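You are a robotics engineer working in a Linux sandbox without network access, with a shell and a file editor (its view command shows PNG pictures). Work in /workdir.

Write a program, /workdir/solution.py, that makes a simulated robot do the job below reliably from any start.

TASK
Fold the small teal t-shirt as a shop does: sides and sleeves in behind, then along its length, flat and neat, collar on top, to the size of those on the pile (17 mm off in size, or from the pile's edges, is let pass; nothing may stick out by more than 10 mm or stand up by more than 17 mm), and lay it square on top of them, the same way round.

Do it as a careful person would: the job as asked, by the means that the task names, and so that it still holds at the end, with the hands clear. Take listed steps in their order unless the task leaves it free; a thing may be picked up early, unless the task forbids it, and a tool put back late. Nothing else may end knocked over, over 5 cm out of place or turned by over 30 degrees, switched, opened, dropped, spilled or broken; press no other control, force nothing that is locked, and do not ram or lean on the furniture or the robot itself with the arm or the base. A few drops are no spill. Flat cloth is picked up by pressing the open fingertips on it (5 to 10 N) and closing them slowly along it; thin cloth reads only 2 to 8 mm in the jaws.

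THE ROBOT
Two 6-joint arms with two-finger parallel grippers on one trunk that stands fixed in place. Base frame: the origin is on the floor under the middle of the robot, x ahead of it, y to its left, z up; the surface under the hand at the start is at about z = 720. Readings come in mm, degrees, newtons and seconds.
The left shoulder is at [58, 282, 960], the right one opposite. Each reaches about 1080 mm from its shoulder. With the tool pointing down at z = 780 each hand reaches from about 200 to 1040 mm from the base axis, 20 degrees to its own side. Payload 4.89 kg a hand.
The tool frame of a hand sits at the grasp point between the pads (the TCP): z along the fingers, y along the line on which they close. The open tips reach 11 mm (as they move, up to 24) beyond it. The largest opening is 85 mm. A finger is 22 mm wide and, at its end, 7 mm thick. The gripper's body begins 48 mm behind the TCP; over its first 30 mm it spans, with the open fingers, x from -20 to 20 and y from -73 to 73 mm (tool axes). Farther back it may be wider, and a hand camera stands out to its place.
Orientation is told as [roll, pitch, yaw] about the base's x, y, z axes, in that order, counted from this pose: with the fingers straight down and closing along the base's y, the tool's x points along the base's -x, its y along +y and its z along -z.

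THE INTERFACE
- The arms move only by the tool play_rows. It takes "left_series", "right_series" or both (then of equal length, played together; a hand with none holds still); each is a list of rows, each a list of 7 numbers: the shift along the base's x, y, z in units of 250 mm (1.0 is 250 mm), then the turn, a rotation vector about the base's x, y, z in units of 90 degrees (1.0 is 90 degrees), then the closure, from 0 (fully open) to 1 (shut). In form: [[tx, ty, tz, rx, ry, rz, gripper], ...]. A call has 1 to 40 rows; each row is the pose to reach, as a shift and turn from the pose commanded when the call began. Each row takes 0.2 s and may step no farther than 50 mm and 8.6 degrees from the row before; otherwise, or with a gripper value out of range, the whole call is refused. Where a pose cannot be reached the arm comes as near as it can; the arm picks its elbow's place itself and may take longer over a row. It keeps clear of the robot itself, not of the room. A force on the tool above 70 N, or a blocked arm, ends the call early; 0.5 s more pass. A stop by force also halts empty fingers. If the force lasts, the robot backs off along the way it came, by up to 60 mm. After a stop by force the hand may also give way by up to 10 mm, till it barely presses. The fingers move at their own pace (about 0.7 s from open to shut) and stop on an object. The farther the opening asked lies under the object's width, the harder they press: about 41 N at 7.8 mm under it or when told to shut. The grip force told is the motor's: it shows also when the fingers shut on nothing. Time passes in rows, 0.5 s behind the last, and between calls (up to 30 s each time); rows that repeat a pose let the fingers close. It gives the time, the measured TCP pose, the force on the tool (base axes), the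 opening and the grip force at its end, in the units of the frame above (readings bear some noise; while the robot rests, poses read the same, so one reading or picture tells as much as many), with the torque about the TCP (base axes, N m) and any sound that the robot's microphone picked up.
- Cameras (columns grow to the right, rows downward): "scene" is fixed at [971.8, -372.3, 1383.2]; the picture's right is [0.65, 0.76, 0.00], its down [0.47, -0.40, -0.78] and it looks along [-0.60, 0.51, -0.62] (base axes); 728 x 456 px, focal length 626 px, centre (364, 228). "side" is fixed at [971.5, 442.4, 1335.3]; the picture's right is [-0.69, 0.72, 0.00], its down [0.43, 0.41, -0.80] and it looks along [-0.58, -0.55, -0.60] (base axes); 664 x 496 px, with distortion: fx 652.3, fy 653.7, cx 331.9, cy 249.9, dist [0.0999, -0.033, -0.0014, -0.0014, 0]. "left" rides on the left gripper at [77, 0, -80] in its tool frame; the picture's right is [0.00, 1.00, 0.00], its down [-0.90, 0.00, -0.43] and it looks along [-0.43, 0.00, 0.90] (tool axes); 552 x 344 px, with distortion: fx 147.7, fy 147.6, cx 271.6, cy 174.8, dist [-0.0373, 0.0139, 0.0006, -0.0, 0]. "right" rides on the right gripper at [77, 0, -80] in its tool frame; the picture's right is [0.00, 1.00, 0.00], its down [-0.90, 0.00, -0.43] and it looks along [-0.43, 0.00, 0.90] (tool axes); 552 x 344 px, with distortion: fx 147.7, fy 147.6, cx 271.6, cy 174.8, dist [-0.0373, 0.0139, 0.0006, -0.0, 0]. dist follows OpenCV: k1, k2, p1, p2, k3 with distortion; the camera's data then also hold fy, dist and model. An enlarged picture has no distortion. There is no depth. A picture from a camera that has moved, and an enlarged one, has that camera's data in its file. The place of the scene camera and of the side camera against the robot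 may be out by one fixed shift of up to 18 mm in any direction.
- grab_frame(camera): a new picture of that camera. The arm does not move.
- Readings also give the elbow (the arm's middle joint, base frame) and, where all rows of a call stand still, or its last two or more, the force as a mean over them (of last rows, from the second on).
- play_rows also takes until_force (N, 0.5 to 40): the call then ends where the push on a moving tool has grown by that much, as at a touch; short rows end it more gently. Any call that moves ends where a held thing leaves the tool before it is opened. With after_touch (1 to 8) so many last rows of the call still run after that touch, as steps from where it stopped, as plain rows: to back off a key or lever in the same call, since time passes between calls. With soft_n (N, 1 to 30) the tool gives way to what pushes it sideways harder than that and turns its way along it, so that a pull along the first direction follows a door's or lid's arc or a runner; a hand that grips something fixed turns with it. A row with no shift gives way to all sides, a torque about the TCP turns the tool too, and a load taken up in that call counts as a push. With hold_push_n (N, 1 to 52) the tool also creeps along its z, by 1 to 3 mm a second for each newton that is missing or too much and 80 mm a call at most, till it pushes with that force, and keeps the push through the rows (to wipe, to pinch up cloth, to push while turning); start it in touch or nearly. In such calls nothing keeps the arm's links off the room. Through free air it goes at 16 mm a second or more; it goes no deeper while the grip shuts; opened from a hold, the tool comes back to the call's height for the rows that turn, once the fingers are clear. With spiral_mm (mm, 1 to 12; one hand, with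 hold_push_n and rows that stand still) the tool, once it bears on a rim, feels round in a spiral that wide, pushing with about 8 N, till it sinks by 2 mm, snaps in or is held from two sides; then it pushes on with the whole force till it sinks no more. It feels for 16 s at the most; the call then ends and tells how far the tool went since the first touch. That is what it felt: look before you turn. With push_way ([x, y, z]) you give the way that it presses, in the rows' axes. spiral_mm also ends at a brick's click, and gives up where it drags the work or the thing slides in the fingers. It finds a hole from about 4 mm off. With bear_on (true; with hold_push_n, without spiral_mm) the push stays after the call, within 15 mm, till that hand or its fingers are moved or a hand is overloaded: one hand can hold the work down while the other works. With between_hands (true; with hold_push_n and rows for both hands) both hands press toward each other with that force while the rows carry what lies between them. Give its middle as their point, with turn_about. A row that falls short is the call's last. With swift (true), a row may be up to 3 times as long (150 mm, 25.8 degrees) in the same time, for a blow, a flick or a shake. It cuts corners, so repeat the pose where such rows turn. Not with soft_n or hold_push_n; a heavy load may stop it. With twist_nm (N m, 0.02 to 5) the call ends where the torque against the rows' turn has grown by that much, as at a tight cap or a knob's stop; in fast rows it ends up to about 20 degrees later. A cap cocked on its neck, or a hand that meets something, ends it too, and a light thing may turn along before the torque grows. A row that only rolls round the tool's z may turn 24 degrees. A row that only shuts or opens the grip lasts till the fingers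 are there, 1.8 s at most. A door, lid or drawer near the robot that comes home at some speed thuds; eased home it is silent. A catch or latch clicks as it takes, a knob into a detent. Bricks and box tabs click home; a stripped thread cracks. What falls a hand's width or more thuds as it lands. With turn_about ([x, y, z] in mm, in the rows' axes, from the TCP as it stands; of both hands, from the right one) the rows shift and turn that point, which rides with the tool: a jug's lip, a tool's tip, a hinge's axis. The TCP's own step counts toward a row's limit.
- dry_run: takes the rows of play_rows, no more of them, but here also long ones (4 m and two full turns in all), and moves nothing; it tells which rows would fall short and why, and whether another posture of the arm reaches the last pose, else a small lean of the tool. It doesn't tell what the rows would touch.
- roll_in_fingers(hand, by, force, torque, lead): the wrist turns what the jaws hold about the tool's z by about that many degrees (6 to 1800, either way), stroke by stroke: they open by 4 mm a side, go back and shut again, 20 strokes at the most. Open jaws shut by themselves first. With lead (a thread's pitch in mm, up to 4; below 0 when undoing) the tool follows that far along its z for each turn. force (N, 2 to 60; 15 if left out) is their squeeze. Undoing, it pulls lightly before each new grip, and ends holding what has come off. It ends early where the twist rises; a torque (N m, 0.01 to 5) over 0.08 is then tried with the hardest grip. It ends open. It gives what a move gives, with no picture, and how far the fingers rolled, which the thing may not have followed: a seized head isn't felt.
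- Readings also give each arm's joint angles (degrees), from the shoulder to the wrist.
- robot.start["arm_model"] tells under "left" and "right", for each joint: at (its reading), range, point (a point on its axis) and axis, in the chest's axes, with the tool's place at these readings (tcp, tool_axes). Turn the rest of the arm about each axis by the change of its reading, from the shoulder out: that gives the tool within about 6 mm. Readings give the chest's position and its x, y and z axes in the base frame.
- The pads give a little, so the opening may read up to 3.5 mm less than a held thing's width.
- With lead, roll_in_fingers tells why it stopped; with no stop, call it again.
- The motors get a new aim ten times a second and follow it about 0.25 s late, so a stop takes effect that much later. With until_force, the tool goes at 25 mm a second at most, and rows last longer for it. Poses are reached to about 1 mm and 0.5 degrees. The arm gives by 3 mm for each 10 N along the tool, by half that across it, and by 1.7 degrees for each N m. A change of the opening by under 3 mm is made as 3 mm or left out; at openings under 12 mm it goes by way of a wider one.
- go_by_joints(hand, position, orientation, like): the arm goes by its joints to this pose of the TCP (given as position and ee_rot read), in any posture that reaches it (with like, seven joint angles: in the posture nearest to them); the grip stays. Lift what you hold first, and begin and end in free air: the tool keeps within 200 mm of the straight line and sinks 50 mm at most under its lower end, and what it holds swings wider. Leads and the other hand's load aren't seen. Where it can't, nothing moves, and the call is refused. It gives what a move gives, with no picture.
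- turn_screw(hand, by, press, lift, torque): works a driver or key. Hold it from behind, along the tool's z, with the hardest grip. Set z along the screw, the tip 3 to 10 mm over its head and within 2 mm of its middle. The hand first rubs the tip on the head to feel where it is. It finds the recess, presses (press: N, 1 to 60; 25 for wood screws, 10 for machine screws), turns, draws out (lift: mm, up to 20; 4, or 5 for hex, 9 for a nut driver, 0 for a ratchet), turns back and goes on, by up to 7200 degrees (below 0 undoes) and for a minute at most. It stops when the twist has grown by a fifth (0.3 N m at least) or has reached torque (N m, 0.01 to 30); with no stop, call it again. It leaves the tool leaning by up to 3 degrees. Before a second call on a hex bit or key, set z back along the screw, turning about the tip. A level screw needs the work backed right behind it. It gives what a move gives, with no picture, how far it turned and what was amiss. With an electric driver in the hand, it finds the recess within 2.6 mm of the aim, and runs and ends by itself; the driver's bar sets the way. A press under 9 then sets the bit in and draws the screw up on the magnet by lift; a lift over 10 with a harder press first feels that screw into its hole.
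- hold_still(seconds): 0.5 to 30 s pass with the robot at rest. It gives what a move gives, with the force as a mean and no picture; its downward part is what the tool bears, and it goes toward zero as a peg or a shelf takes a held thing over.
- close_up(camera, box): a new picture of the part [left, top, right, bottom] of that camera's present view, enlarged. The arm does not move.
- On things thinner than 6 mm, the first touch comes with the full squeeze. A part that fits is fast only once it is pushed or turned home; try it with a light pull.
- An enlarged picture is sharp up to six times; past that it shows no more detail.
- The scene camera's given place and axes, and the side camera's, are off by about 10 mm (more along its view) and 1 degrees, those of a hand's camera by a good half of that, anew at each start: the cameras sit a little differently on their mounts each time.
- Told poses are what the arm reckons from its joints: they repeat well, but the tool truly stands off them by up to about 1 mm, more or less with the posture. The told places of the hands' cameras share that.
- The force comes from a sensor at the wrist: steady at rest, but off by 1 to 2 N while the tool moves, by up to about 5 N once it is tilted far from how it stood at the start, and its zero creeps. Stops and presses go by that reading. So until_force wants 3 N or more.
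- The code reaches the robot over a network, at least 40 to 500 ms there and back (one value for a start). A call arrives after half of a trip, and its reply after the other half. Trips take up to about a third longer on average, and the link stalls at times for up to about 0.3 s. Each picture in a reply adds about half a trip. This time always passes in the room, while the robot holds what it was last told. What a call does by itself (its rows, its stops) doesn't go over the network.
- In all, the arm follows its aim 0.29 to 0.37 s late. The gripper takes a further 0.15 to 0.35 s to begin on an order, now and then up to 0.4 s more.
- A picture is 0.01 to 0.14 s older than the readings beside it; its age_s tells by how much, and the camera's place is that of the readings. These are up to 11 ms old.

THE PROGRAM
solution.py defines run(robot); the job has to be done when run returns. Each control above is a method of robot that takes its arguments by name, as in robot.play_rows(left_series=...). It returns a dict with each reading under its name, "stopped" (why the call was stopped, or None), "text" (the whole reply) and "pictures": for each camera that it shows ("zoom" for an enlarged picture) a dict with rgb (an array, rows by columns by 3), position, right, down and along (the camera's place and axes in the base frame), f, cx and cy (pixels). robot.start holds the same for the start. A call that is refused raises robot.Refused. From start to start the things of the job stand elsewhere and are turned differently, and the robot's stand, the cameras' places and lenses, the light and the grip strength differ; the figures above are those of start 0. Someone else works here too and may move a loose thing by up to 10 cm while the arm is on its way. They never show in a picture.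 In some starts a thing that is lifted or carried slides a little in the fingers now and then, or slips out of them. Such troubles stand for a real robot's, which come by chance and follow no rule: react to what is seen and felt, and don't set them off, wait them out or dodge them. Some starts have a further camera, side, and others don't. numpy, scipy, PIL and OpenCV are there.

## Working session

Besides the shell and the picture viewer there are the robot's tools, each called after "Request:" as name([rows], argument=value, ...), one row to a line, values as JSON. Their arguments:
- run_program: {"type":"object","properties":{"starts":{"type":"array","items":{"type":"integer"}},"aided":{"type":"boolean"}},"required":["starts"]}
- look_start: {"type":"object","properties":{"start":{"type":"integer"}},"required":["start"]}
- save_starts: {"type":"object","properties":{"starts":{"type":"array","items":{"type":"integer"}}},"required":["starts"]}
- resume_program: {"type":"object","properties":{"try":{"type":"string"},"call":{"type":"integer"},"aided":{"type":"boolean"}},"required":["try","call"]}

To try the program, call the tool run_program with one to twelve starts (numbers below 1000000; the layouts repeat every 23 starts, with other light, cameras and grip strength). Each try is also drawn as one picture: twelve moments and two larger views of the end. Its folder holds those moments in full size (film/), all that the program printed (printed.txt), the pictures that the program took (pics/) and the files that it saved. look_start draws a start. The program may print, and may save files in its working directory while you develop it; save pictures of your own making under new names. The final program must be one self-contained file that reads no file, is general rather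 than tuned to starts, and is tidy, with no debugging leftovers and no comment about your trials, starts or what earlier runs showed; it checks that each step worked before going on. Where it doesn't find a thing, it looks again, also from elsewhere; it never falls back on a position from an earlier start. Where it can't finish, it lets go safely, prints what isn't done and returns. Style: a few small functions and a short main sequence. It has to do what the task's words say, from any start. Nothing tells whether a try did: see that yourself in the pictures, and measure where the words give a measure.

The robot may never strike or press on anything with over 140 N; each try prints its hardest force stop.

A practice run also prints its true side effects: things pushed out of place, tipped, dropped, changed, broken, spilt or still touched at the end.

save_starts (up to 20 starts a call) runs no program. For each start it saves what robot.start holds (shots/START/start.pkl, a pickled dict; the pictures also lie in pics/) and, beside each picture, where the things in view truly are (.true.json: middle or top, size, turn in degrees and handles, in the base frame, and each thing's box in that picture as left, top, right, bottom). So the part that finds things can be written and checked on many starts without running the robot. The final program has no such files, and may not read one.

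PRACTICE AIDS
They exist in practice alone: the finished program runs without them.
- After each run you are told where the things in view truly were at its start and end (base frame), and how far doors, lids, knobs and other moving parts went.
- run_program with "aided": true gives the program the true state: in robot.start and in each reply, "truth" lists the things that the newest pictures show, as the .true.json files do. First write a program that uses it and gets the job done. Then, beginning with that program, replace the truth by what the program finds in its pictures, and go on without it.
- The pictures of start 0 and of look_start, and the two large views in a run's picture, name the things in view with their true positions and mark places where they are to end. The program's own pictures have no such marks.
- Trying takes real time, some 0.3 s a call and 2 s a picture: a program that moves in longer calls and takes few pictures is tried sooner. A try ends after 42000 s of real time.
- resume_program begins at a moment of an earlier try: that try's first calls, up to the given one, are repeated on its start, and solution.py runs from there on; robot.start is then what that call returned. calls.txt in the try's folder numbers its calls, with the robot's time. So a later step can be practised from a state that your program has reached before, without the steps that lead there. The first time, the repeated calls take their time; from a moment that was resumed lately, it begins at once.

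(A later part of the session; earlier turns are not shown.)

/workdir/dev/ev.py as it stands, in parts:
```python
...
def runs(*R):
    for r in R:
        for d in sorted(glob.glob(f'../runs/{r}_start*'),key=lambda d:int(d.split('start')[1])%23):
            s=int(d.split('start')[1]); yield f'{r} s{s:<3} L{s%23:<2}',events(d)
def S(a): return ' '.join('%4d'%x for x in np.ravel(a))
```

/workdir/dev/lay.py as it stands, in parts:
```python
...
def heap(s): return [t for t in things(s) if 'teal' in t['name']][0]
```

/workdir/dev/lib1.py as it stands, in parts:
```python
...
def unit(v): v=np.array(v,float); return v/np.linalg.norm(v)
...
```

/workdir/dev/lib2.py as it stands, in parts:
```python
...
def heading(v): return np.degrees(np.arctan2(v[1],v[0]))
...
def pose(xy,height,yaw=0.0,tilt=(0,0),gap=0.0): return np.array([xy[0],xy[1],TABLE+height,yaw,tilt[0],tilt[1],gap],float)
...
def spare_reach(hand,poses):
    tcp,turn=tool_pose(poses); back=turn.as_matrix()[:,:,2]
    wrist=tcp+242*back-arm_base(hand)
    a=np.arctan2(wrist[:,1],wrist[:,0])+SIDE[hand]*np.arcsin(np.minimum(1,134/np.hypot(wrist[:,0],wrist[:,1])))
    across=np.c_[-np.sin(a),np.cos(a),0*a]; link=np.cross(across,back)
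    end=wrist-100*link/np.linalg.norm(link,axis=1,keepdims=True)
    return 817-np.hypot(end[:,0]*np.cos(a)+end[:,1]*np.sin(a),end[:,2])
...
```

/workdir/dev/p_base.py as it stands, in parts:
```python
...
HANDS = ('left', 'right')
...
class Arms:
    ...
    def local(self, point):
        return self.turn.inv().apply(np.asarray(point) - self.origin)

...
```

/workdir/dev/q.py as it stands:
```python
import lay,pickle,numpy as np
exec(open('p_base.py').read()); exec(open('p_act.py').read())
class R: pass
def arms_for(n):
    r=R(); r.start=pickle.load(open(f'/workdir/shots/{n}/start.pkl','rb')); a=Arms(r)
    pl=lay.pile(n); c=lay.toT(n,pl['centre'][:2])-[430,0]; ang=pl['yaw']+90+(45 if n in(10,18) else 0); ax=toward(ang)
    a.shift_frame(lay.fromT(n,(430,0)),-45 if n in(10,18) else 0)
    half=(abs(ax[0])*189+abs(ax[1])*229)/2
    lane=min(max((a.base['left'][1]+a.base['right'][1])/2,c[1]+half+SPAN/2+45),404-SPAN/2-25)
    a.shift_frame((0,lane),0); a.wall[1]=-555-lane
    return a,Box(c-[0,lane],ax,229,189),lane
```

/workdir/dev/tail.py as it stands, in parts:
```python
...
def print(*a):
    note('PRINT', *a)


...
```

View /workdir/runs/028_start225/film.png

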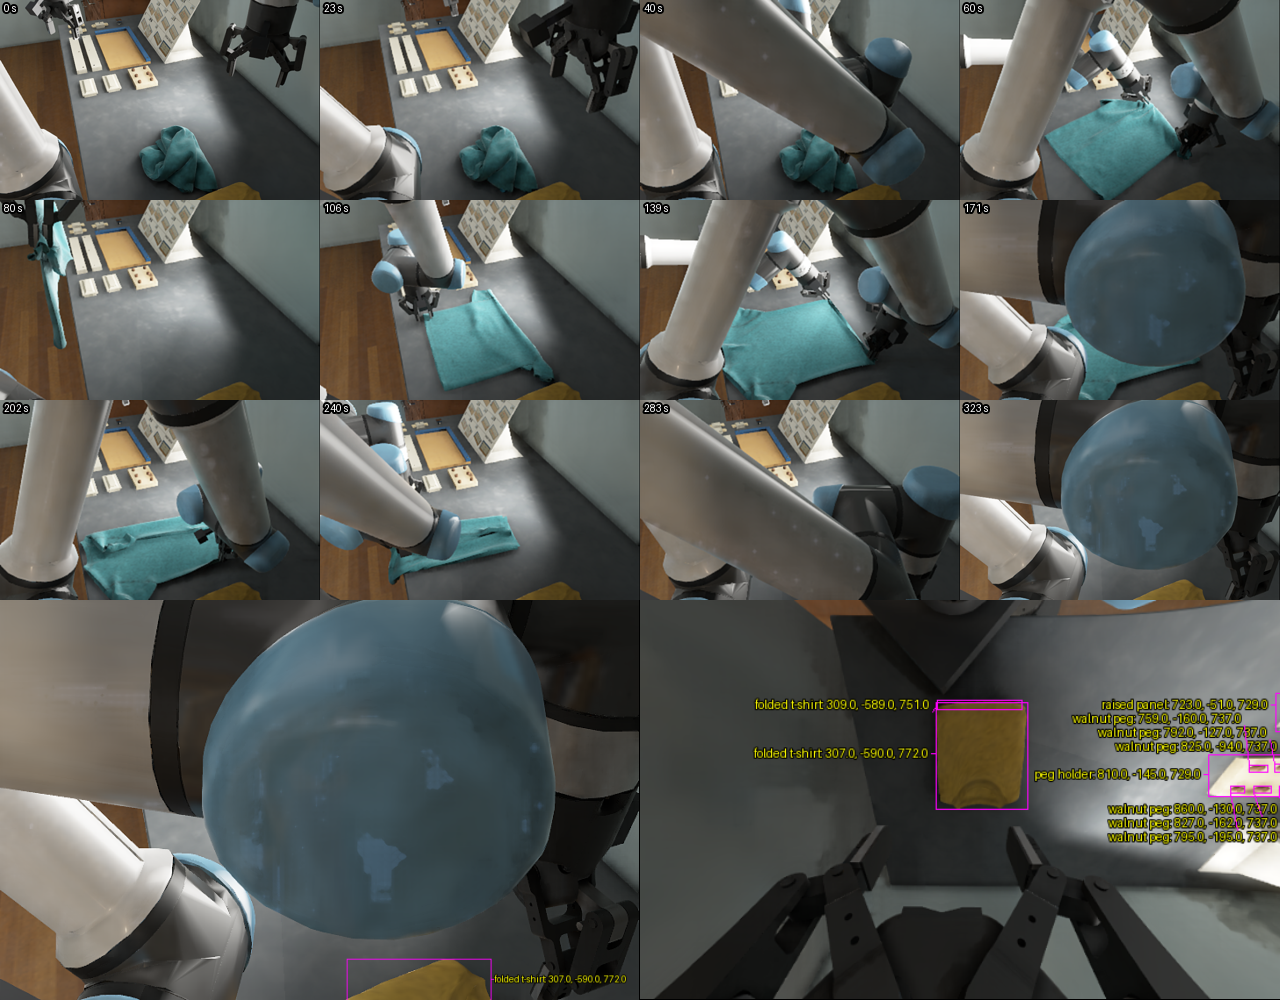

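```bash
cd /workdir/dev; cat end.py; echo ------; cat hm.py; echo -----; cat ev.py
```

```text
import sys
from fin import *
exec(open('p_act.py').read())
def last_pile(L):
    m=re.findall(r'= look_at_pile Box\(centre=\((.*?)\), axis=\((.*?)\), length=\((.*?)\), width=\((.*?)\)\)',L)[-1]
    return Box(*[np.array(eval(x)) for x in m])
if __name__=='__main__':
  run=sys.argv[1]; S=sys.argv[2:] or sorted([d.split('start')[1] for d in glob.glob(f'../runs/{run}_start*')],key=int); ims=[]
  for s in S:
    d=f'../runs/{run}_start{s}'; a,P=pics(d); L=open(d+'/log.txt').read(); m=packet_of(L)
    fn=[p for p in P if 'check_result' in p[1]][-1:]
    if not fn: print(s,'no end',re.findall('PRINT.*',L)); continue
    h=m[-1]; pile=last_pile(L); b=framed(a,pile.centre,pile.axis); p=fn[0]
    pts=shirt_points(b,dict(load(p[2]),hand=p[3]),h+12,centre=(0,0),half=(170,150),res=1.0)
    x=np.percentile(pts[:,0],(.03,99.97)); y=np.percentile(pts[:,1],(.03,99.97))
    pr=profile(pts,np.zeros(2),AHEAD,[-85,-40,0,40,75])
    sh=[pts[abs(pts[:,1]-c)<3][:,0].max() for c in(72,-72)]
    out='s%-3s size %3.0f x %3.0f | near %3.0f far %3.0f left %3.0f right %3.0f | L %s R %s shoulders %3.0f %3.0f'%(s,np.ptp(x),np.ptp(y),-x[0]-114.5,x[1]-114.5,y[1]-94.5,-y[0]-94.5,(pr[:,1]-94.5).round().astype(int),(-pr[:,0]-94.5).round().astype(int),*sh)
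    t=re.findall(r'^      T (\[\[.*?\]\]) neck (\[.*?\]) open \S+ top (\S+)',L,re.M)
    if t:
        Q=np.array(eval(t[-1][0])+[eval(t[-1][1])],float); F=lambda q:'(%d %d)'%((q[:2]-pile.centre)@pile.axis,(q[:2]-pile.centre)@perp(pile.axis))
        out+=' hem '+F(Q[0])+F(Q[1])+' neck '+F(Q[4])+' top %d'%(float(t[-1][2])-782)
    print(out)
    im=tile(b,p[2],p[3],(0,0),(150,125),0.8,h+12,f's{s}',0); cv2.rectangle(im,(156-118,187-143),(156+118,187+143),(255,255,255),1); ims.append(im)
  mont(ims,6,'v.png',(312,375))
------
import sys
from fin import *
def heightmap(b,ps,h,half=(140,125),res=1.0):
    zs=np.arange(-30,52,1.5); C=[]
    for z in zs:
        V=[]
        for p in ps:
            rgb,_=top_view(b,p,h+z,(0,0),half,res); g=np.log(rgb.sum(2)+20); g=cv2.GaussianBlur(g,(0,0),.9)-cv2.GaussianBlur(g,(0,0),5); V.append(g/np.sqrt(cv2.GaussianBlur(g*g,(0,0),5)+1e-5))
        C.append(cv2.GaussianBlur(sum(V[i]*V[j] for i,j in combinations(range(len(V)),2)),(0,0),5))
    C=np.array(C); H=zs[C.argmax(0)].astype(np.float32); return cv2.medianBlur(H,5),C.max(0)/3
if __name__=='__main__':
    run=sys.argv[1]; ims=[]
    for s in sys.argv[2:]:
        d=f'../runs/{run}_start{s}'; a,P=pics(d,'_stereo'); L=open(d+'/log.txt').read(); c,ax,ln,w,pc,pax,pl,pw,h=packet_of(L); b=framed(a,pc,pax)
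        for k in range(0,len(P),3):
            ps=[dict(load(p[2]),hand=p[3]) for p in P[k:k+3]]; H,Q=heightmap(b,ps,h)
            rgb,_=top_view(b,ps[1],h+20,(0,0),(140,125),1.0); m=blobs(is_teal(rgb)|((rgb[...,0]>1.4*rgb[...,2])&(cv2.erode(cv2.morphologyEx(is_teal(rgb).astype(np.uint8),cv2.MORPH_CLOSE,np.ones((81,81))),np.ones((9,9)))>0)))[0]
            im=cv2.applyColorMap(np.clip(H*255/42,0,255).astype(np.uint8),cv2.COLORMAP_TURBO); im[~m]=0; im[Q<.15]//=3
            v=H[(cv2.erode(m.astype(np.uint8),np.ones((13,13)))>0)&(Q>.15)]; print(s,k,'pct 10 50 90 99',np.percentile(v,(10,50,90,99)).round(),'q',np.median(Q[m]).round(2))
            ims.append(im[::-1,::-1].copy())
        im=tile(b,P[-2][2],P[-2][3],(0,0),(140,125),1.0,h+20,f's{s}',0); cv2.rectangle(im,(125-94,140-114),(125+94,140+114),(255,255,255),1); ims.append(im)
    mont(ims,6,'v.png',(250,280))
-----
import re,glob,sys,numpy as np
def events(d):
    E=[]
    for l in open(d+'/log.txt'):
        m=re.match(r'(\d+) \[(\d+)s t=([\d.]+)\] (\S+) (.*)',l)
        if m:
            H={h:np.array(p.split(),float) for h,p in re.findall(r'([lr])\[([-\d ]+)\]',m[5])}
            W=dict(zip(H,map(float,re.findall(r' w([\d.]+)',m[5]))))
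            E.append(dict(n=int(m[1]),real=int(m[2]),t=float(m[3]),who=m[4],H=H,W=W,T=E[-1]['T'] if E else None,top=E[-1]['top'] if E else None,notes=[]))
        m=re.match(r'\s+T (\[\[.*?\]\]) neck (\[.*?\]) open (\S+) top (\S+)',l)
        if m and E: E[-1]['T']=np.array(eval(m[1])+[eval(m[2])]); E[-1]['top']=float(m[4])
        if l.startswith('   =') and E: E[-1]['notes'].append(l.strip())
    return E
def runs(*R):
    for r in R:
        for d in sorted(glob.glob(f'../runs/{r}_start*'),key=lambda d:int(d.split('start')[1])%23):
            s=int(d.split('start')[1]); yield f'{r} s{s:<3} L{s%23:<2}',events(d)
def S(a): return ' '.join('%4d'%x for x in np.ravel(a))
```

```bash
cd /workdir/dev; python3 end.py 028; nproc; free -g | head -2; df -h /workdir | tail -1
```

```text
s95  size 228 x 188 | near  -0 far  -1 left   2 right  -2 | L [-12 -10  -6  -2   2] R [-10  -8  -6  -2  -2] shoulders 103 101 hem (104 35)(84 -27) neck (104 6) top 29
s99  size 227 x 186 | near   2 far  -4 left  -2 right  -0 | L [-4 -4 -4 -2 -2] R [-4 -2 -2  0  0] shoulders 104 100 hem (83 30)(79 -58) neck (103 1) top 28
s104 size 233 x 199 | near   0 far   4 left   4 right   6 | L [0 2 6 4 2] R [-10  -6   0   6   6] shoulders 109 106 hem (83 36)(82 -31) neck (107 -9) top 27
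s119 size 228 x 196 | near  -2 far   2 left   2 right   6 | L [-6 -6 -4  2  2] R [-12  -4   0   6   6] shoulders 110 111 hem (95 62)(86 -50) neck (113 -9) top 27
s124 size 231 x 197 | near   0 far   2 left  -0 right   8 | L [-8 -6 -4  0  0] R [-8 -4  0  6 10] shoulders 107 110 hem (83 37)(87 -70) neck (106 3) top 28
s130 size 228 x 174 | near   4 far  -4 left  -4 right -10 | L [-6 -8 -4 -4 -4] R [-14 -10 -10 -14 -10] shoulders 101  95 hem (86 6)(71 -44) neck (99 5) top 33
s147 size 237 x 203 | near  -0 far   8 left   6 right   8 | L [-4 -4  2  4  6] R [-12  -2   6  10  -4] shoulders 113 107 hem (98 74)(77 -74) neck (112 19) top 29
s158 size 232 x 185 | near   4 far  -2 left  -4 right   0 | L [ -4  -4  -4  -4 -12] R [-12  -8  -4   2   0] shoulders 108 107 hem (78 37)(81 -40) neck (103 -16) top 29
s174 size 236 x 206 | near  -0 far   8 left  18 right  -0 | L [ 2  8 16 18 14] R [-12  -8  -4  -2  -4] shoulders 113 106 hem (89 93)(80 -52) neck (115 11) top 27
225 no end ['PRINT Not done: the cloth could not be pinched']
248 no end ['PRINT Not done: the cloth could not be pinched']
s271 size 248 x 198 | near  18 far   2 left   8 right   2 | L [ 2  8  4  0 -8] R [-20 -12  -8  -2   4] shoulders 105  97 hem (53 74)(32 -33) neck (104 -14) top 33
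2
               total        used        free      shared  buff/cache   available
Mem:               3           0           3           0           0           3
/dev/vda        252G  2.3G   79G   3% /
```

View /workdir/dev/v.png

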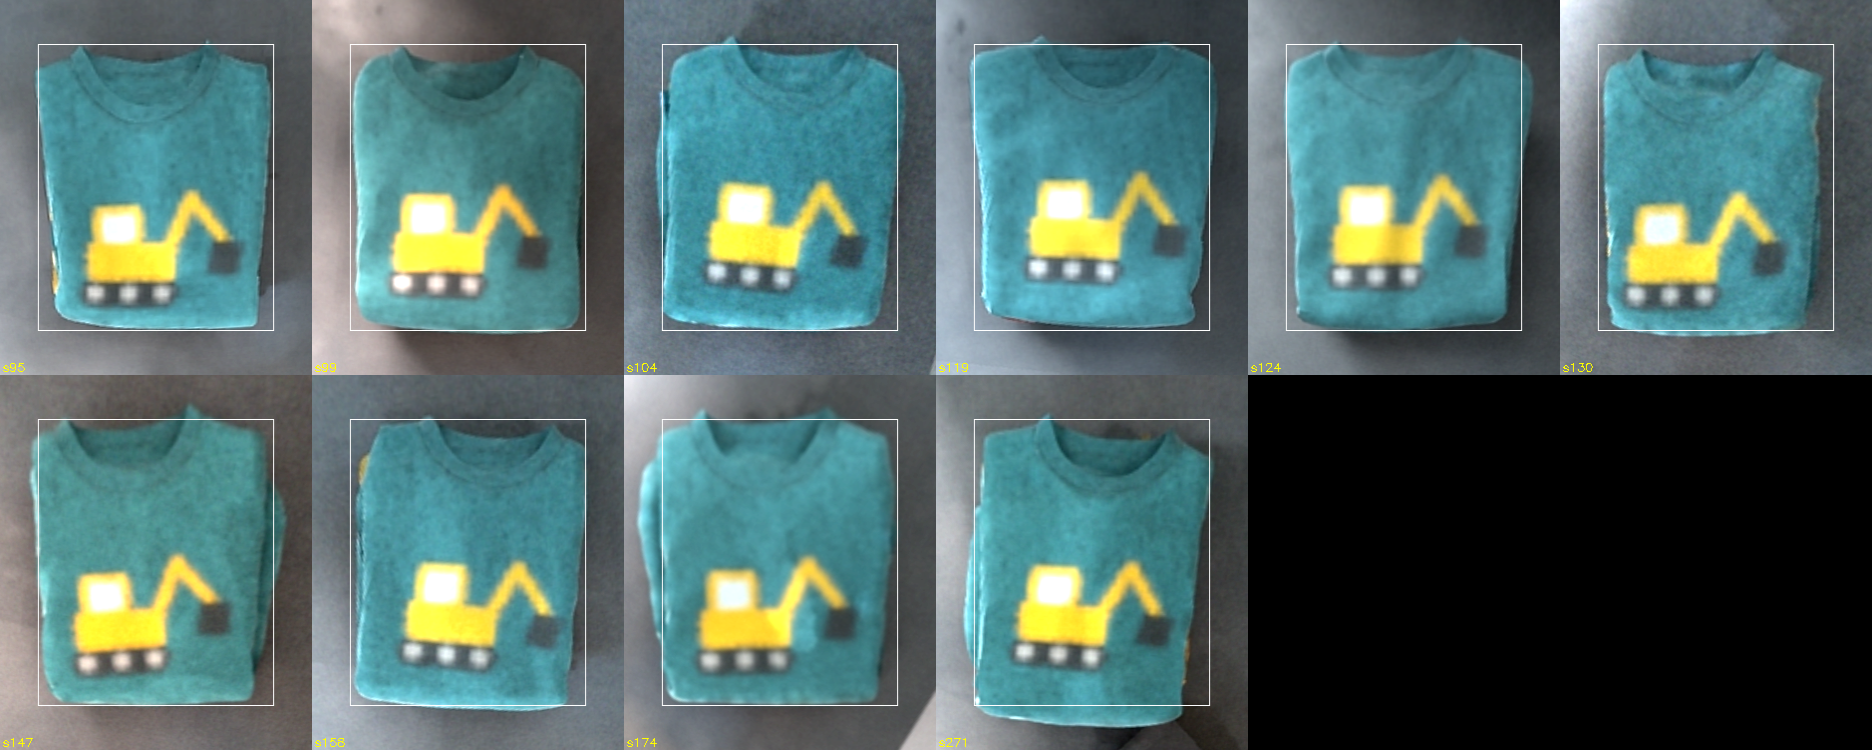

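```bash
cd /workdir/dev; cat > tops.py <<'E'
from ev import *
for name,E in runs(*sys.argv[1:]):
    out=[];prev=None
    k=[i for i,e in enumerate(E) if 'stack>let_go' in e['who']]
    if not k: continue
    for e in E[k[-1]:]:
        w='R' if 'let_go' in e['who'] else 'S' if '_stereo' in e['who'] else 'p' if 'pat>pat' in e['who'] else 'q' if e['who'].endswith('pat') else 'c'
        if w=='S' and prev=='S': continue
        prev=w; out.append(f"{w}{e['top']-782:.0f}")
    print(name,' '.join(out))
E
python3 tops.py 028; grep -A22 'stack>let_go' ../runs/028_start95/log.txt | cut -c1-200 | grep -v close_up;  grep ' <module>>pat\|_run_code>pat ' ../runs/028_start95/log.txt | cut -c1-200 | head
```

```text
028 s95  L3  R35 p34 p31 p30 p30 p30 S30 q30 q30 q30 q30 q30 q30 q30 S30 q30 q30 q30 q30 q28 q29 q29 S29 q29 c29 c29
028 s119 L4  R35 p35 p33 p30 p29 p29 S29 q29 q30 q30 q30 q30 q30 q30 S30 q30 q30 q30 q30 q28 q27 q27 S27 q27 c27 c27
028 s99  L7  R34 p34 p34 p33 p33 p33 S33 q33 q32 q30 q30 q30 q29 q29 S29 q29 q29 q28 q28 q28 q28 q28 S28 q28 c28 c28
028 s124 L9  R34 p31 p30 p30 p30 p30 S30 q30 q30 q29 q29 q29 q29 q29 S29 q29 q28 q28 q28 q28 q28 q28 S28 q28 c28 c28
028 s147 L9  R35 p35 p34 p31 p32 p32 S32 q32 q32 q31 q31 q30 q30 q30 S30 q30 q30 q30 q30 q29 q29 q29 S29 q29 c29 c29
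028 s104 L12 R35 p35 p35 p35 p35 p35 S35 q35 q35 q31 q31 q31 q27 q27 S27 q27 q27 q27 q27 q27 q27 q27 S27 q27 c27 c27
028 s174 L13 R35 p34 p33 p30 p29 p29 S29 q29 q29 q29 q29 q29 q29 q29 S29 q29 q29 q27 q27 q27 q27 q27 S27 q27 c27 c27
028 s130 L15 R39 p40 p40 p37 p33 p33 S33 q33 q35 q36 q36 q36 q36 q36 S36 q36 q36 q32 q32 q33 q33 q33 S33 q33 c33 c33
028 s271 L18 R39 p43 p43 p43 p43 p43 S43 q43 q40 q40 q40 q40 q40 q40 S40 q40 q34 q34 q34 q33 q33 q33 S33 q33 c33 c33
028 s158 L20 R33 p32 p32 p32 p32 p32 S32 q32 q32 q31 q31 q30 q30 q30 S30 q30 q30 q30 q30 q30 q29 q29 S29 q29 c29 c29
125 [2941s t=262.8] stack>stack>let_go l[87 -321 156 -99 43 -18] F[-0.7 -0.6 -0.1] w25.9 r[80 -450 155 85 44 -7] F[1.9 0.7 1.4] w25.5  
      T [[309, -361, 67], [286, -423, 71], [258, -415, 76], [237, -455, 83]] neck [310, -390, 64] open 0.27 top 817.0
126 [2965s t=265.8] pat>pat l[114 -313 131 -94 11 -15] F[0.7 -0.5 0.3] w11.5 r[106 -458 131 87 12 -5] F[0.4 0.9 0.7] w11.8  
      T [[309, -361, 67], [286, -423, 71], [258, -415, 76], [237, -455, 83]] neck [310, -390, 64] open 0.27 top 816.0
127 [2990s t=268.2] pat>pat l[163 -315 131 -94 11 -15] F[0.4 -1.0 -0.3] w11.5 r[155 -461 131 87 12 -5] F[-0.2 1.0 0.2] w12.6  
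      T [[309, -361, 67], [286, -423, 71], [258, -415, 76], [237, -455, 83]] neck [310, -390, 64] open 0.27 top 813.0
128 [3012s t=270.6] pat>pat l[212 -318 131 -94 11 -15] F[-0.1 -0.2 -0.7] w11.5 r[204 -463 130 87 12 -5] F[0.1 0.8 0.7] w11.8  
      T [[309, -361, 67], [286, -423, 71], [258, -415, 76], [237, -454, 82]] neck [308, -390, 65] open 0.27 top 812.0
129 [3039s t=273.0] pat>pat l[261 -321 131 -94 11 -15] F[0.2 -1.2 0.4] w11.5 r[254 -466 131 87 12 -5] F[0.1 0.9 1.0] w11.8  
      T [[309, -361, 67], [287, -423, 71], [258, -415, 76], [238, -454, 78]] neck [309, -390, 65] open 0.27 top 812.0
130 [3040s t=274.4] pat>pat l[261 -261 216 -94 11 -15] F[0.5 -1.3 -0.2] w11.5 r[253 -406 216 87 12 -5] F[0.4 1.2 0.5] w11.8  
131 [3046s t=280.8] pat>_stereo>view_from>approach l[249 385 300 0 0 0] F[0.1 -0.7 0.3] w85.1 r[252 -316 266 0 0 0] F[0.1 0.3 0.6] w85.1  
133 [3048s t=283.0] pat>_stereo>view_from>approach l[249 384 300 0 0 0] F[0.4 -1.0 -0.5] w85.1 r[253 -396 266 0 0 0] F[0.0 0.9 0.5] w85.1  
135 [3050s t=285.0] pat>_stereo>view_from>approach l[249 384 300 0 0 0] F[-0.4 -1.8 -0.5] w85.1 r[182 -356 266 0 0 0] F[-0.4 0.3 0.5] w85.1  
137 [3054s t=289.0] _run_code>pat r[131 -412 121 87 0 0] F[0.4 0.9 0.7] w44.8  
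138 [3090s t=292.0] _run_code>pat r[157 -413 114 87 0 0] F[-0.1 1.0 1.1] w44.8  
      T [[309, -361, 67], [287, -423, 71], [258, -415, 77], [238, -454, 78]] neck [308, -390, 64] open 0.27 top 812.0
139 [3124s t=295.0] _run_code>pat r[261 -419 113 87 0 0] F[0.3 0.7 1.3] w44.8  
      T [[309, -361, 67], [287, -422, 71], [258, -415, 76], [237, -455, 78]] neck [308, -390, 64] open 0.27 top 812.0
140 [3128s t=297.0] _run_code>pat r[134 -362 121 87 0 0] F[-0.1 1.3 1.1] w44.8  
137 [3054s t=289.0] _run_code>pat r[131 -412 121 87 0 0] F[0.4 0.9 0.7] w44.8  
138 [3090s t=292.0] _run_code>pat r[157 -413 114 87 0 0] F[-0.1 1.0 1.1] w44.8  
139 [3124s t=295.0] _run_code>pat r[261 -419 113 87 0 0] F[0.3 0.7 1.3] w44.8  
140 [3128s t=297.0] _run_code>pat r[134 -362 121 87 0 0] F[-0.1 1.3 1.1] w44.8  
141 [3156s t=299.8] _run_code>pat r[160 -364 113 87 0 0] F[-0.1 0.5 0.3] w44.8  
142 [3186s t=302.8] _run_code>pat r[264 -369 114 87 0 0] F[-0.3 1.1 0.9] w44.8  
143 [3187s t=304.0] _run_code>pat r[264 -369 194 87 0 0] F[0.2 1.0 0.8] w44.8  
150 [3198s t=315.7] _run_code>pat r[129 -462 121 87 0 -3] F[0.5 0.8 1.1] w45.5  
151 [3227s t=319.4] _run_code>pat r[154 -463 114 87 0 -3] F[0.3 1.0 0.6] w45.5  
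152 [3264s t=323.4] _run_code>pat r[258 -469 114 87 0 -6] F[-0.5 0.4 0.4] w45.5  
```

```bash
cd /workdir/dev; cat lay.py; cat > rm.py <<'E'
from q import *
import matplotlib; 
E
python3 -c "import matplotlib; print(matplotlib.__version__)"; python3 - <<'E'
from q import *
for n in (10,18,9,13):
    a,pile,lane=arms_for(n)
    hp=lay.heap(n)
    print(n,'lane',lane,{h:a.base[h].round().tolist() for h in HANDS},'pile',pile.centre.round(),heading(pile.axis).round(),'wall',a.wall,'heap',a.local(hp['centre']).round(),'chest',a.local([0,0,960]).round())
    for h in HANDS:
        print(' ',h)
        for y in range(300,-501,-100):
            r=[]
            for lean in (0,20,36,45,60):
                best=None
                for x in range(-300,700,5):
                    out=unit(np.array([x,y])-a.base[h][:2])
                    if a.spare_reach(h,pose((x,y),3,0,out*lean))[0]>8: best=x
                r.append(best)
            print('    y',y,r)
E
```

```text
import json,glob,numpy as np,pickle
SH={0:(0,0),1:(-50,-50),2:(-50,50),3:(0,0),4:(100,-100),5:(0,50),6:(0,100),7:(100,0),8:(-50,100),9:(100,150),10:(106,35),11:(-100,-200),12:(50,-50),13:(150,50),14:(-50,50),15:(0,150),16:(0,50),17:(-50,-150),18:(-35,35),19:(0,-100),20:(100,50),21:(-50,-50),22:(50,-50)}
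def frameT(s):
    s%=23; a=np.radians(-45 if s in(10,18) else 0); return np.array(SH[s],float),np.array([[np.cos(a),np.sin(a)],[-np.sin(a),np.cos(a)]])
def fromT(s,p): o,R=frameT(s); return np.asarray(p,float)@R+o
def toT(s,p): o,R=frameT(s); return (np.asarray(p,float)[...,:2]-o)@R.T
def things(s):
    T={}
    for f in glob.glob(f'/workdir/shots/{s%23}/pics/*.true.json'):
        for t in json.load(open(f))['things']: T[(t['name'],tuple(t['centre']))]=t
    return list(T.values())
def pile(s): return sorted([t for t in things(s) if 'folded' in t['name']],key=lambda t:-t['centre'][2])[0]
def heap(s): return [t for t in things(s) if 'teal' in t['name']][0]
10 lane 116.28426161516822 {'left': [-735.0, 123.0, 240.0], 'right': [-141.0, -471.0, 240.0]} pile [ 298. -401.] 9.0 wall [ -50 -671] heap [275. -49.  26.] chest [-480. -216.  240.]
  left
    y 300 [165, 250, 300, 320, 330]
    y 200 [180, 265, 315, 330, 340]
    y 100 [180, 265, 315, 335, 340]
    y 0 [175, 260, 310, 325, 335]
    y -100 [155, 240, 290, 310, 320]
    y -200 [120, 215, 265, 285, 295]
    y -300 [80, 175, 225, 245, 255]
    y -400 [15, 120, 175, 195, 205]
    y -500 [-65, 50, 110, 135, 145]
  right
    y 300 [355, 500, 575, 600, 610]
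    y 200 [485, 605, 670, 690, 695]
    y 100 [575, 685, 695, 695, 695]
    y 0 [645, 695, 695, 695, 695]
    y -100 [695, 695, 695, 695, 695]
    y -200 [695, 695, 695, 695, 695]
    y -300 [695, 695, 695, 695, 695]
    y -400 [695, 695, 695, 695, 695]
    y -500 [695, 695, 695, 695, 695]
18 lane 134.0 {'left': [-635.0, 205.0, 240.0], 'right': [-41.0, -389.0, 240.0]} pile [ 286. -354.] 1.0 wall [ -50 -689] heap [ 264. -112.   26.] chest [-381. -134.  240.]
  left
    y 300 [275, 360, 410, 430, 440]
    y 200 [280, 365, 415, 435, 440]
    y 100 [275, 360, 410, 430, 435]
    y 0 [255, 345, 395, 415, 420]
    y -100 [230, 320, 370, 390, 400]
    y -200 [185, 280, 335, 355, 365]
    y -300 [130, 230, 285, 305, 315]
    y -400 [55, 165, 225, 245, 255]
    y -500 [-50, 75, 145, 165, 180]
  right
    y 300 [565, 685, 695, 695, 695]
    y 200 [660, 695, 695, 695, 695]
    y 100 [695, 695, 695, 695, 695]
    y 0 [695, 695, 695, 695, 695]
    y -100 [695, 695, 695, 695, 695]
    y -200 [695, 695, 695, 695, 695]
    y -300 [695, 695, 695, 695, 695]
    y -400 [695, 695, 695, 695, 695]
    y -500 [695, 695, 695, 695, 695]
9 lane 124.6113988064186 {'left': [-470.0, 145.0, 240.0], 'right': [-470.0, -695.0, 240.0]} pile [ 294. -405.] 11.0 wall [ -50 -679] heap [275. -23.  26.] chest [-530. -275.  240.]
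  left
    y 300 [435, 520, 570, 585, 595]
    y 200 [445, 530, 580, 595, 605]
    y 100 [445, 530, 580, 595, 605]
    y 0 [435, 520, 570, 590, 595]
    y -100 [410, 500, 550, 570, 580]
    y -200 [380, 470, 520, 540, 550]
    y -300 [330, 425, 480, 500, 510]
    y -400 [265, 370, 430, 450, 460]
    y -500 [180, 295, 360, 380, 395]
  right
    y 300 [None, None, -125, -80, -55]
    y 200 [-265, -15, 85, 115, 130]
    y 100 [-10, 140, 220, 245, 260]
    y 0 [130, 250, 320, 340, 355]
    y -100 [225, 335, 395, 420, 430]
    y -200 [300, 400, 455, 475, 485]
    y -300 [355, 450, 505, 525, 530]
    y -400 [395, 485, 540, 555, 565]
    y -500 [425, 510, 565, 580, 590]
13 lane 134.0 {'left': [-520.0, 236.0, 240.0], 'right': [-520.0, -604.0, 240.0]} pile [ 227. -412.] 31.0 wall [ -50 -689] heap [204. -93.  26.] chest [-580. -184.  240.]
  left
    y 300 [395, 480, 530, 545, 555]
    y 200 [395, 480, 530, 545, 555]
    y 100 [385, 470, 520, 540, 550]
    y 0 [365, 455, 505, 520, 530]
    y -100 [330, 425, 475, 495, 505]
    y -200 [285, 380, 435, 455, 465]
    y -300 [225, 325, 385, 405, 415]
    y -400 [140, 255, 315, 340, 350]
    y -500 [25, 160, 230, 255, 265]
  right
    y 300 [None, -85, 15, 50, 65]
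    y 200 [-80, 80, 155, 185, 195]
    y 100 [65, 195, 260, 285, 295]
    y 0 [170, 280, 340, 360, 370]
    y -100 [245, 345, 400, 420, 430]
    y -200 [300, 395, 450, 470, 480]
    y -300 [345, 435, 485, 505, 515]
    y -400 [375, 460, 510, 530, 540]
    y -500 [390, 475, 525, 545, 550]Traceback (most recent call last):
  File "<string>", line 1, in <module>
    import matplotlib; print(matplotlib.__version__)
    ^^^^^^^^^^^^^^^^^
ModuleNotFoundError: No module named 'matplotlib'
```

```bash
cd /workdir; ls shots/10 shots/10/pics 2>/dev/null; sed -n '/fold_length>pinch>approach/,$p' runs/028_start271/log.txt | grep -v close_up | cut -c1-220 | head -60
```

```text
shots/10:
pics
start.pkl

shots/10/pics:
000_left.json
000_left.png
000_left.true.json
000_right.json
000_right.png
000_right.true.json
000_scene.json
000_scene.png
000_scene.true.json
000_side.json
000_side.png
000_side.true.json
118 [2732s t=273.0] fold>fold_length>pinch>approach l[361 46 110 -47 21 -42] F[-1.9 -0.8 1.9] w34.9 r[354 -58 109 88 -7 10] F[-0.1 -0.6 0.1] w34.9  
   = seen_closely Grip(edge=([369.,  49.]), outward=([ 1.  , -0.03]), yaw=-90, lean=([-0.31, -8.99]))
   = seen_closely Grip(edge=([360., -62.]), outward=([ 1.  , -0.03]), yaw=90, lean=([0.31, 8.99]))
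121 [2744s t=276.1] fold>fold_length>pinch>touch_down l[369 46 5 -32 23 -31] F[-0.9 -1.3 8.4] w35.2 r[355 -57 1 88 -6 10] F[0.3 -0.7 7.4] w35.5  
      T [[344, -8, 15], [353, -13, 31], [-8, -3, 27], [20, -18, 23]] neck [-14, 7, -55] open 0.44 top 762.0
   = touch_down {'left': 6.5, 'right': 7.300000000000001}
122 [2772s t=278.3] fold>fold_length>pinch l[356 46 17 -32 22 -31] F[-1.2 -0.6 0.6] w3.5 r[341 -57 16 88 -7 10] F[0.4 -1.0 -1.1] w3.2  
      T [[348, 1, 22], [347, -16, 34], [-5, -5, 28], [23, -19, 23]] neck [-16, 6, -53] open 0.44 top 762.0
123 [2879s t=285.3] fold>fold_length>turn_over l[-30 64 28 -116 20 -35] F[-1.6 -0.2 1.4] w3.5 r[-38 -44 26 88 20 -15] F[-0.1 1.5 1.0] w3.2  
      T [[-48, 61, -9], [-48, 5, 16], [-19, -4, 14], [10, -16, 21]] neck [-12, 0, -65] open 0.23 top 768.0
124 [2931s t=288.1] fold>fold_length>let_go l[-65 65 97 -116 17 -38] F[-1.9 -1.0 0.4] w27.5 r[-72 -43 96 88 18 -19] F[-0.5 1.4 0.5] w28.5  
      T [[-37, 68, -28], [-41, 7, -3], [-17, -4, 14], [10, -16, 21]] neck [-11, 1, -65] open 0.23 top 766.0
125 [2946s t=295.5] fold>fold_length>look>view_from>approach l[250 386 301 0 10 2] F[0.9 0.3 0.0] w85.1 r[34 6 299 0 0 0] F[-0.4 -0.1 -0.2] w85.1  
      T [[-37, 68, -28], [-41, 7, -3], [-17, -4, 14], [10, -16, 21]] neck [-10, 0, -65] open 0.23 top 766.0
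127 [2950s t=299.8] bring_in_reach>look_at_pile>view_from>approach l[250 386 301 0 10 2] F[1.4 -0.2 0.0] w85.1 r[282 -312 379 0 0 0] F[0.0 0.7 0.6] w85.1  
   = look_at_pile Box(centre=([ 281.99, -351.56]), axis=([1.  , 0.02]), length=(226.09782939671476), width=(188.00467891087874))
   = hold 5 3 0 -26 78 60
129 [2955s t=304.4] bring_in_reach>slide_pile>approach l[250 386 301 0 10 2] F[1.6 -0.1 -0.3] w85.1 r[300 -363 123 1 1 0] F[-0.4 0.0 0.9] w85.1  
130 [2957s t=305.6] bring_in_reach>slide_pile r[300 -363 88 1 1 0] F[0.0 -0.5 0.0] w85.1  
131 [2961s t=309.5] bring_in_reach>slide_pile r[300 -363 49 1 1 0] F[-0.3 -0.1 0.0] w85.1 stopped in row 16 (right hand): the force on the tool change 
132 [2970s t=312.5] bring_in_reach>slide_pile r[266 -342 44 1 1 0] F[1.4 -3.6 6.4] w85.8  
133 [2973s t=313.9] bring_in_reach>slide_pile r[264 -341 101 1 1 0] F[-0.7 -0.3 -0.5] w85.1  
134 [2976s t=317.3] slide_pile>look_at_pile>view_from>approach l[250 386 301 0 10 2] F[0.7 0.4 -0.1] w85.1 r[244 -289 377 0 0 0] F[-0.9 -0.4 -0.4] w85.1  
   = look_at_pile Box(centre=([ 248.49, -332.13]), axis=([1.  , 0.04]), length=(227.54135189752168), width=(186.25201594805756))
   = packet Box(centre=array([34.35766787,  7.29724793]), axis=array([ 0.99940601, -0.03446186]), length=np.float64(215.39172170026671), width=np.float64(168.17023603024325)) Box(centre=array([ 248.49432529, -332.1323297
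   = hold 5 3 0 -26 78 19
136 [2981s t=322.7] stack>stack>lift_packet>pinch>approach l[131 76 110 -92 -10 -26] F[-1.1 1.4 1.5] w40.6 r[125 -59 107 88 -9 5] F[0.2 -0.8 0.1] w41.6  
137 [3004s t=324.7] stack>lift_packet>pinch>touch_down l[132 77 3 -92 -10 -26] F[-1.8 0.7 8.3] w41.3 r[126 -58 1 88 -8 5] F[0.0 -1.3 13.1] w43.5  
      T [[-38, 68, -26], [-41, 7, -1], [-17, -4, 15], [11, -16, 21]] neck [-12, 1, -64] open 0.23 top 763.0
   = touch_down {'left': 6.800000000000001, 'right': 13.0}
138 [3058s t=326.9] stack>stack>lift_packet>pinch l[131 76 16 -92 -10 -26] F[-2.0 1.3 0.2] w6.1 r[125 -59 13 88 -9 5] F[0.3 -0.3 -0.1] w6.7  
      T [[-37, 67, -6], [-29, 3, 3], [-5, -7, 19], [25, -19, 22]] neck [-18, -2, -54] open 0.22 top 765.0
139 [3120s t=330.1] stack>stack>lift_packet l[66 78 324 -92 -1 -27] F[-1.9 0.6 0.4] w5.8 r[60 -57 321 88 0 5] F[-0.3 -0.3 -0.5] w6.4  
      T [[46, 70, 144], [33, -11, 158], [43, -12, 174], [54, -19, 205]] neck [76, -9, 119] open 0.09 top 1069.0
140 [3289s t=339.2] stack>stack l[162 -262 84 -86 -9 -27] F[-1.6 0.3 1.0] w4.8 r[165 -398 81 92 -9 4] F[1.1 -0.8 0.8] w6.7  
      T [[299, -256, 69], [281, -362, 64], [282, -357, 65], [277, -357, 80]] neck [356, -347, 66] open 0.27 top 829.0
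      T [[299, -256, 69], [281, -362, 64], [282, -357, 65], [277, -357, 80]] neck [355, -346, 65] open 0.27 top 829.0
143 [3344s t=342.2] stack>stack>let_go l[142 -264 89 -85 -14 -27] F[-1.4 0.9 0.6] w25.6 r[140 -399 87 92 -15 5] F[0.7 -1.1 -0.2] w25.6  ['left hand out of reach, approached as far as the arm can: row 3 (row 3: the arm wo
      T [[299, -257, 69], [280, -362, 64], [281, -358, 65], [277, -356, 80]] neck [354, -345, 65] open 0.29 top 821.0
144 [3372s t=344.0] pat>pat l[142 -263 90 -85 -14 -27] F[-2.0 0.5 0.5] w11.5 r[157 -408 129 91 -12 5] F[-0.1 -0.2 0.0] w12.5  ['left hand out of reach, approached as far as the arm can: row 1 (row 1: the arm would meet t
      T [[299, -257, 69], [281, -362, 64], [282, -357, 65], [278, -356, 81]] neck [354, -345, 64] open 0.29 top 825.0
145 [3409s t=346.6] pat>pat l[202 -261 128 -88 0 -26] F[-1.5 0.7 0.4] w11.5 r[207 -407 128 92 -5 5] F[-0.7 -0.6 -0.4] w12.5  
      T [[299, -257, 68], [281, -362, 64], [282, -357, 64], [278, -356, 81]] neck [354, -343, 64] open 0.29 top 825.0
146 [3432s t=349.2] pat>pat l[252 -259 128 -90 12 -26] F[-1.2 0.2 0.4] w11.5 r[257 -405 129 92 3 5] F[-0.4 -0.7 -0.3] w12.5  
      T [[299, -256, 69], [281, -362, 64], [282, -357, 64], [278, -356, 80]] neck [353, -342, 64] open 0.29 top 825.0
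147 [3451s t=351.9] pat>pat l[301 -257 128 -94 25 -26] F[-1.0 -0.3 0.7] w11.5 r[306 -404 128 92 3 5] F[-0.5 -0.2 -0.1] w12.5  
      T [[299, -256, 66], [281, -362, 64], [282, -357, 64], [278, -356, 80]] neck [354, -342, 64] open 0.29 top 825.0
148 [3453s t=353.4] pat>pat l[301 -197 213 -94 25 -26] F[-1.2 -0.1 1.5] w11.5 r[306 -343 214 92 3 5] F[-0.3 -0.4 -0.9] w12.5  
149 [3459s t=360.3] pat>_stereo>view_from>approach l[251 385 300 0 9 2] F[1.2 0.2 0.1] w85.1 r[298 -257 263 1 0 0] F[-0.6 -0.7 0.0] w84.8  
151 [3462s t=363.3] pat>_stereo>view_from>approach l[250 385 300 0 9 2] F[1.1 0.3 -0.1] w85.1 r[298 -338 263 0 0 0] F[0.1 -0.2 0.2] w84.8  
153 [3465s t=366.4] pat>_stereo>view_from>approach l[250 385 300 0 9 2] F[0.9 -0.2 -0.4] w85.1 r[229 -298 263 0 0 0] F[0.1 -0.4 0.2] w84.8  
155 [3469s t=370.8] _run_code>pat r[179 -360 119 92 -3 0] F[0.0 -0.6 0.8] w44.8  
156 [3517s t=374.7] _run_code>pat r[205 -360 111 92 0 0] F[-0.4 -0.2 -0.3] w44.8  
      T [[299, -256, 66], [281, -362, 64], [281, -357, 64], [278, -356, 80]] neck [352, -346, 64] open 0.29 top 822.0
157 [3551s t=377.9] _run_code>pat r[309 -356 111 92 0 0] F[-0.5 -0.3 -0.2] w44.8  
      T [[299, -256, 66], [283, -364, 64], [284, -355, 63], [277, -355, 82]] neck [353, -344, 64] open 0.29 top 822.0
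158 [3554s t=380.1] _run_code>pat r[177 -310 118 92 0 0] F[-0.8 -0.3 0.7] w44.8  
159 [3586s t=383.8] _run_code>pat r[203 -309 111 92 0 0] F[0.5 0.0 -0.3] w44.8  
      T [[299, -256, 66], [283, -364, 64], [284, -355, 63], [276, -355, 82]] neck [353, -344, 64] open 0.29 top 822.0
160 [3610s t=387.0] _run_code>pat r[307 -305 111 92 0 0] F[-0.2 -0.5 0.4] w44.8  
```

```bash
cd /workdir/dev; cat > hc2.py <<'E'
from ev import *
for name,E in runs(*sys.argv[1:]):
    print(name)
    k=[i for i,e in enumerate(E) if 'fold_edge' in e['who']][0]
    row=[]
    for e in E[k-1:]:
        w=e['who']
        if any(x in w for x in('fold_side>let_go','fold_length>pinch','turn_over','fold_length>let_go','lift_packet','stack>let_go')) and not any(x in w for x in('approach','touch_down','fold_sleeve','fold_edge')) or e is E[k-1]:
            T=e['T']; row.append('   %-22s hem (%s)(%s) neck (%s) %s'%(w[-22:],S(T[0]),S(T[1]),S(T[4]),' '.join(h+S(v) for h,v in e['H'].items()) if len(e['H'])==2 and 'look' not in w else ''))
    if int(name.split()[1][1:]) in (174,147,119,99): print('\n'.join(row))
E
python3 hc2.py 028
```

```text
028 s95  L3 
028 s119 L4 
   ook>view_from>approach hem ( 435  162    2)( 437 -153   12) neck (  19    1    2) 
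   _side>fold_side>let_go hem ( 433   17   19)( 437 -155   11) neck (  20    3    2) 
   _side>fold_side>let_go hem ( 432   13   18)( 437 -155   11) neck (  19    0    2) 
   _side>fold_side>let_go hem ( 432   15   17)( 428  -14   33) neck (  20   -1    2) 
   _side>fold_side>let_go hem ( 429   11   16)( 421  -22   30) neck (  17   10    2) 
   fold>fold_length>pinch hem ( 431   17   31)( 426  -19   33) neck (  20   11    2) l 427   56   16  -74    2  -41 r 423  -39   16   61    8   37
   >fold_length>turn_over hem (  35   29   10)(  30  -41    8) neck (  20   11    2) l  46   57   27  -96   35   -9 r  51  -49   27  102   35    9
   old>fold_length>let_go hem (  34   29    4)(  30  -39    8) neck (  20   12    2) l  12   58   96  -96   35   -9 r  16  -50   97  102   35    9
   tack>lift_packet>pinch hem (  45   32    6)(  40  -36    8) neck (  31   15    2) l 214   66   16  -89   -9  -29 r 214  -58   16   90   -9    5
   tack>stack>lift_packet hem ( 125   59  139)( 128  -36  143) neck ( 148   13  123) l 147   65  322  -90    0  -29 r 147  -59  322   90    0    5
   stack>stack>let_go     hem ( 323 -320   69)( 303 -431   68) neck ( 334 -392   64) l 108 -302  153 -107   38  -36 r  95 -426  152   87   45    1
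028 s99  L7 
   ook>view_from>approach hem ( 415  162    2)( 424 -154    7) neck (   1  -16    2) 
   _side>fold_side>let_go hem ( 414    7   25)( 424 -154    7) neck (   6   -9    4) 
   _side>fold_side>let_go hem ( 411   -1   22)( 424 -154    7) neck (   4  -13    2) 
   _side>fold_side>let_go hem ( 412    0   22)( 410  -23   25) neck (   5  -15    3) 
   _side>fold_side>let_go hem ( 410   -3   23)( 405  -23   26) neck (   1   -5    2) 
   fold>fold_length>pinch hem ( 407   -1   38)( 406  -31   33) neck (   5   -4    2) l 408   43   16  -75   -3  -28 r 408  -57   17   60   12   43
   >fold_length>turn_over hem (   5   10    6)(  11  -67    9) neck (   5   -4    2) l  29   46   26  -97   35   -9 r  29  -65   27  102   35    8
   old>fold_length>let_go hem (   6    7    5)(  11  -67    8) neck (   5   -4    2) l  -5   46   96  -97   35   -9 r  -5  -64   96  102   35    8
   tack>lift_packet>pinch hem (  22   13    5)(  23  -62    8) neck (  20    1    2) l 195   49   16  -90   -9  -14 r 192  -77   17   89   -9    2
   tack>stack>lift_packet hem ( 119   15  144)( 106  -67  149) neck ( 137   -6  132) l 127   50  323  -91    0  -14 r 125  -76  324   90    0    2
   stack>stack>let_go     hem ( 381 -314   83)( 394 -401   70) neck ( 406 -339   66) l 178 -317  153  -87   46   -8 r 197 -442  154  101   44    9
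028 s124 L9 
028 s147 L9 
   ook>view_from>approach hem ( 399   60   10)( 401 -238    5) neck ( -16 -105  -14) 
   _side>fold_side>let_go hem ( 396  -89   12)( 401 -238    5) neck ( -13  -94   -2) 
   _side>fold_side>let_go hem ( 395  -93   19)( 401 -238    5) neck ( -16 -103  -12) 
   _side>fold_side>let_go hem ( 396  -91   15)( 383  -97   26) neck ( -17 -108   -7) 
   _side>fold_side>let_go hem ( 387  -97   20)( 371 -103   22) neck ( -18  -96  -17) 
   fold>fold_length>pinch hem ( 388  -82   26)( 375 -106   23) neck ( -18  -96  -17) l 378  -44   16  -88   -7   -9 r 381 -145   16   62   11   44
   >fold_length>turn_over hem ( -25  -81   18)(   2 -166    9) neck ( -19  -96  -16) l   6  -56   26  -88   35   -8 r  15 -164   26  104   35   10
   old>fold_length>let_go hem ( -18  -94  -10)(   1 -166    9) neck ( -19  -96  -16) l -29  -56   96  -88   35   -8 r -19 -165   96  104   35   10
   tack>lift_packet>pinch hem ( -11  -88   -1)(  11 -163   10) neck ( -14  -91   -6) l 171  -45   16  -88   -8  -26 r 174 -177   15   92   -9  -15
   tack>stack>lift_packet hem (  75  -50  135)(  87 -172  153) neck ( 110  -91  120) l 103  -47  327  -88    0  -25 r 107 -179  325   92    0  -15
   stack>stack>let_go     hem ( 370 -302   67)( 376 -453   67) neck ( 396 -352   64) l 157 -348  157  -90   37  -26 r 181 -479  155   93   43  -14
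028 s104 L12
028 s174 L13
   ook>view_from>approach hem ( 404   56   10)( 407 -242    6) neck ( -16 -107  -13) 
   _side>fold_side>let_go hem ( 393  -93    9)( 408 -243    6) neck ( -12  -95    0) 
   _side>fold_side>let_go hem ( 392  -93   10)( 408 -243    6) neck ( -15 -106  -12) 
   _side>fold_side>let_go hem ( 393  -81   23)( 389 -102   25) neck ( -18 -108   -6) 
   _side>fold_side>let_go hem ( 388  -87   21)( 377 -107   25) neck ( -16  -97  -17) 
   fold>fold_length>pinch hem ( 396  -89   17)( 385 -107   24) neck ( -16  -97  -14) l 386  -48   15  -74    3  -44 r 387 -150   16   46   16   36
   >fold_length>turn_over hem ( -10  -76    9)(   7 -173    9) neck ( -18  -97  -14) l   5  -52   25  -95   35   -9 r  13 -165   26  109   35   10
   old>fold_length>let_go hem ( -10  -76   -3)(   7 -173   10) neck ( -17  -97  -15) l -30  -52   96  -95   35   -9 r -21 -167   95  109   35    9
   tack>lift_packet>pinch hem (   1  -73    4)(  18 -174   10) neck ( -12  -94   -1) l 174  -45   15  -89   -9  -30 r 175 -179   15   91   -9  -22
   tack>stack>lift_packet hem (  93  -36  137)( 103 -168  153) neck ( 130  -97  119) l 105  -47  323  -89    0  -30 r 107 -180  323   91    0  -22
   stack>stack>let_go     hem ( 247 -285   66)( 315 -415   66) neck ( 314 -340   64) l  83 -417  152  -71   34  -28 r 152 -531  152  109   41  -15
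028 s130 L15
028 s248 L18
028 s271 L18
028 s225 L18
028 s158 L20
```

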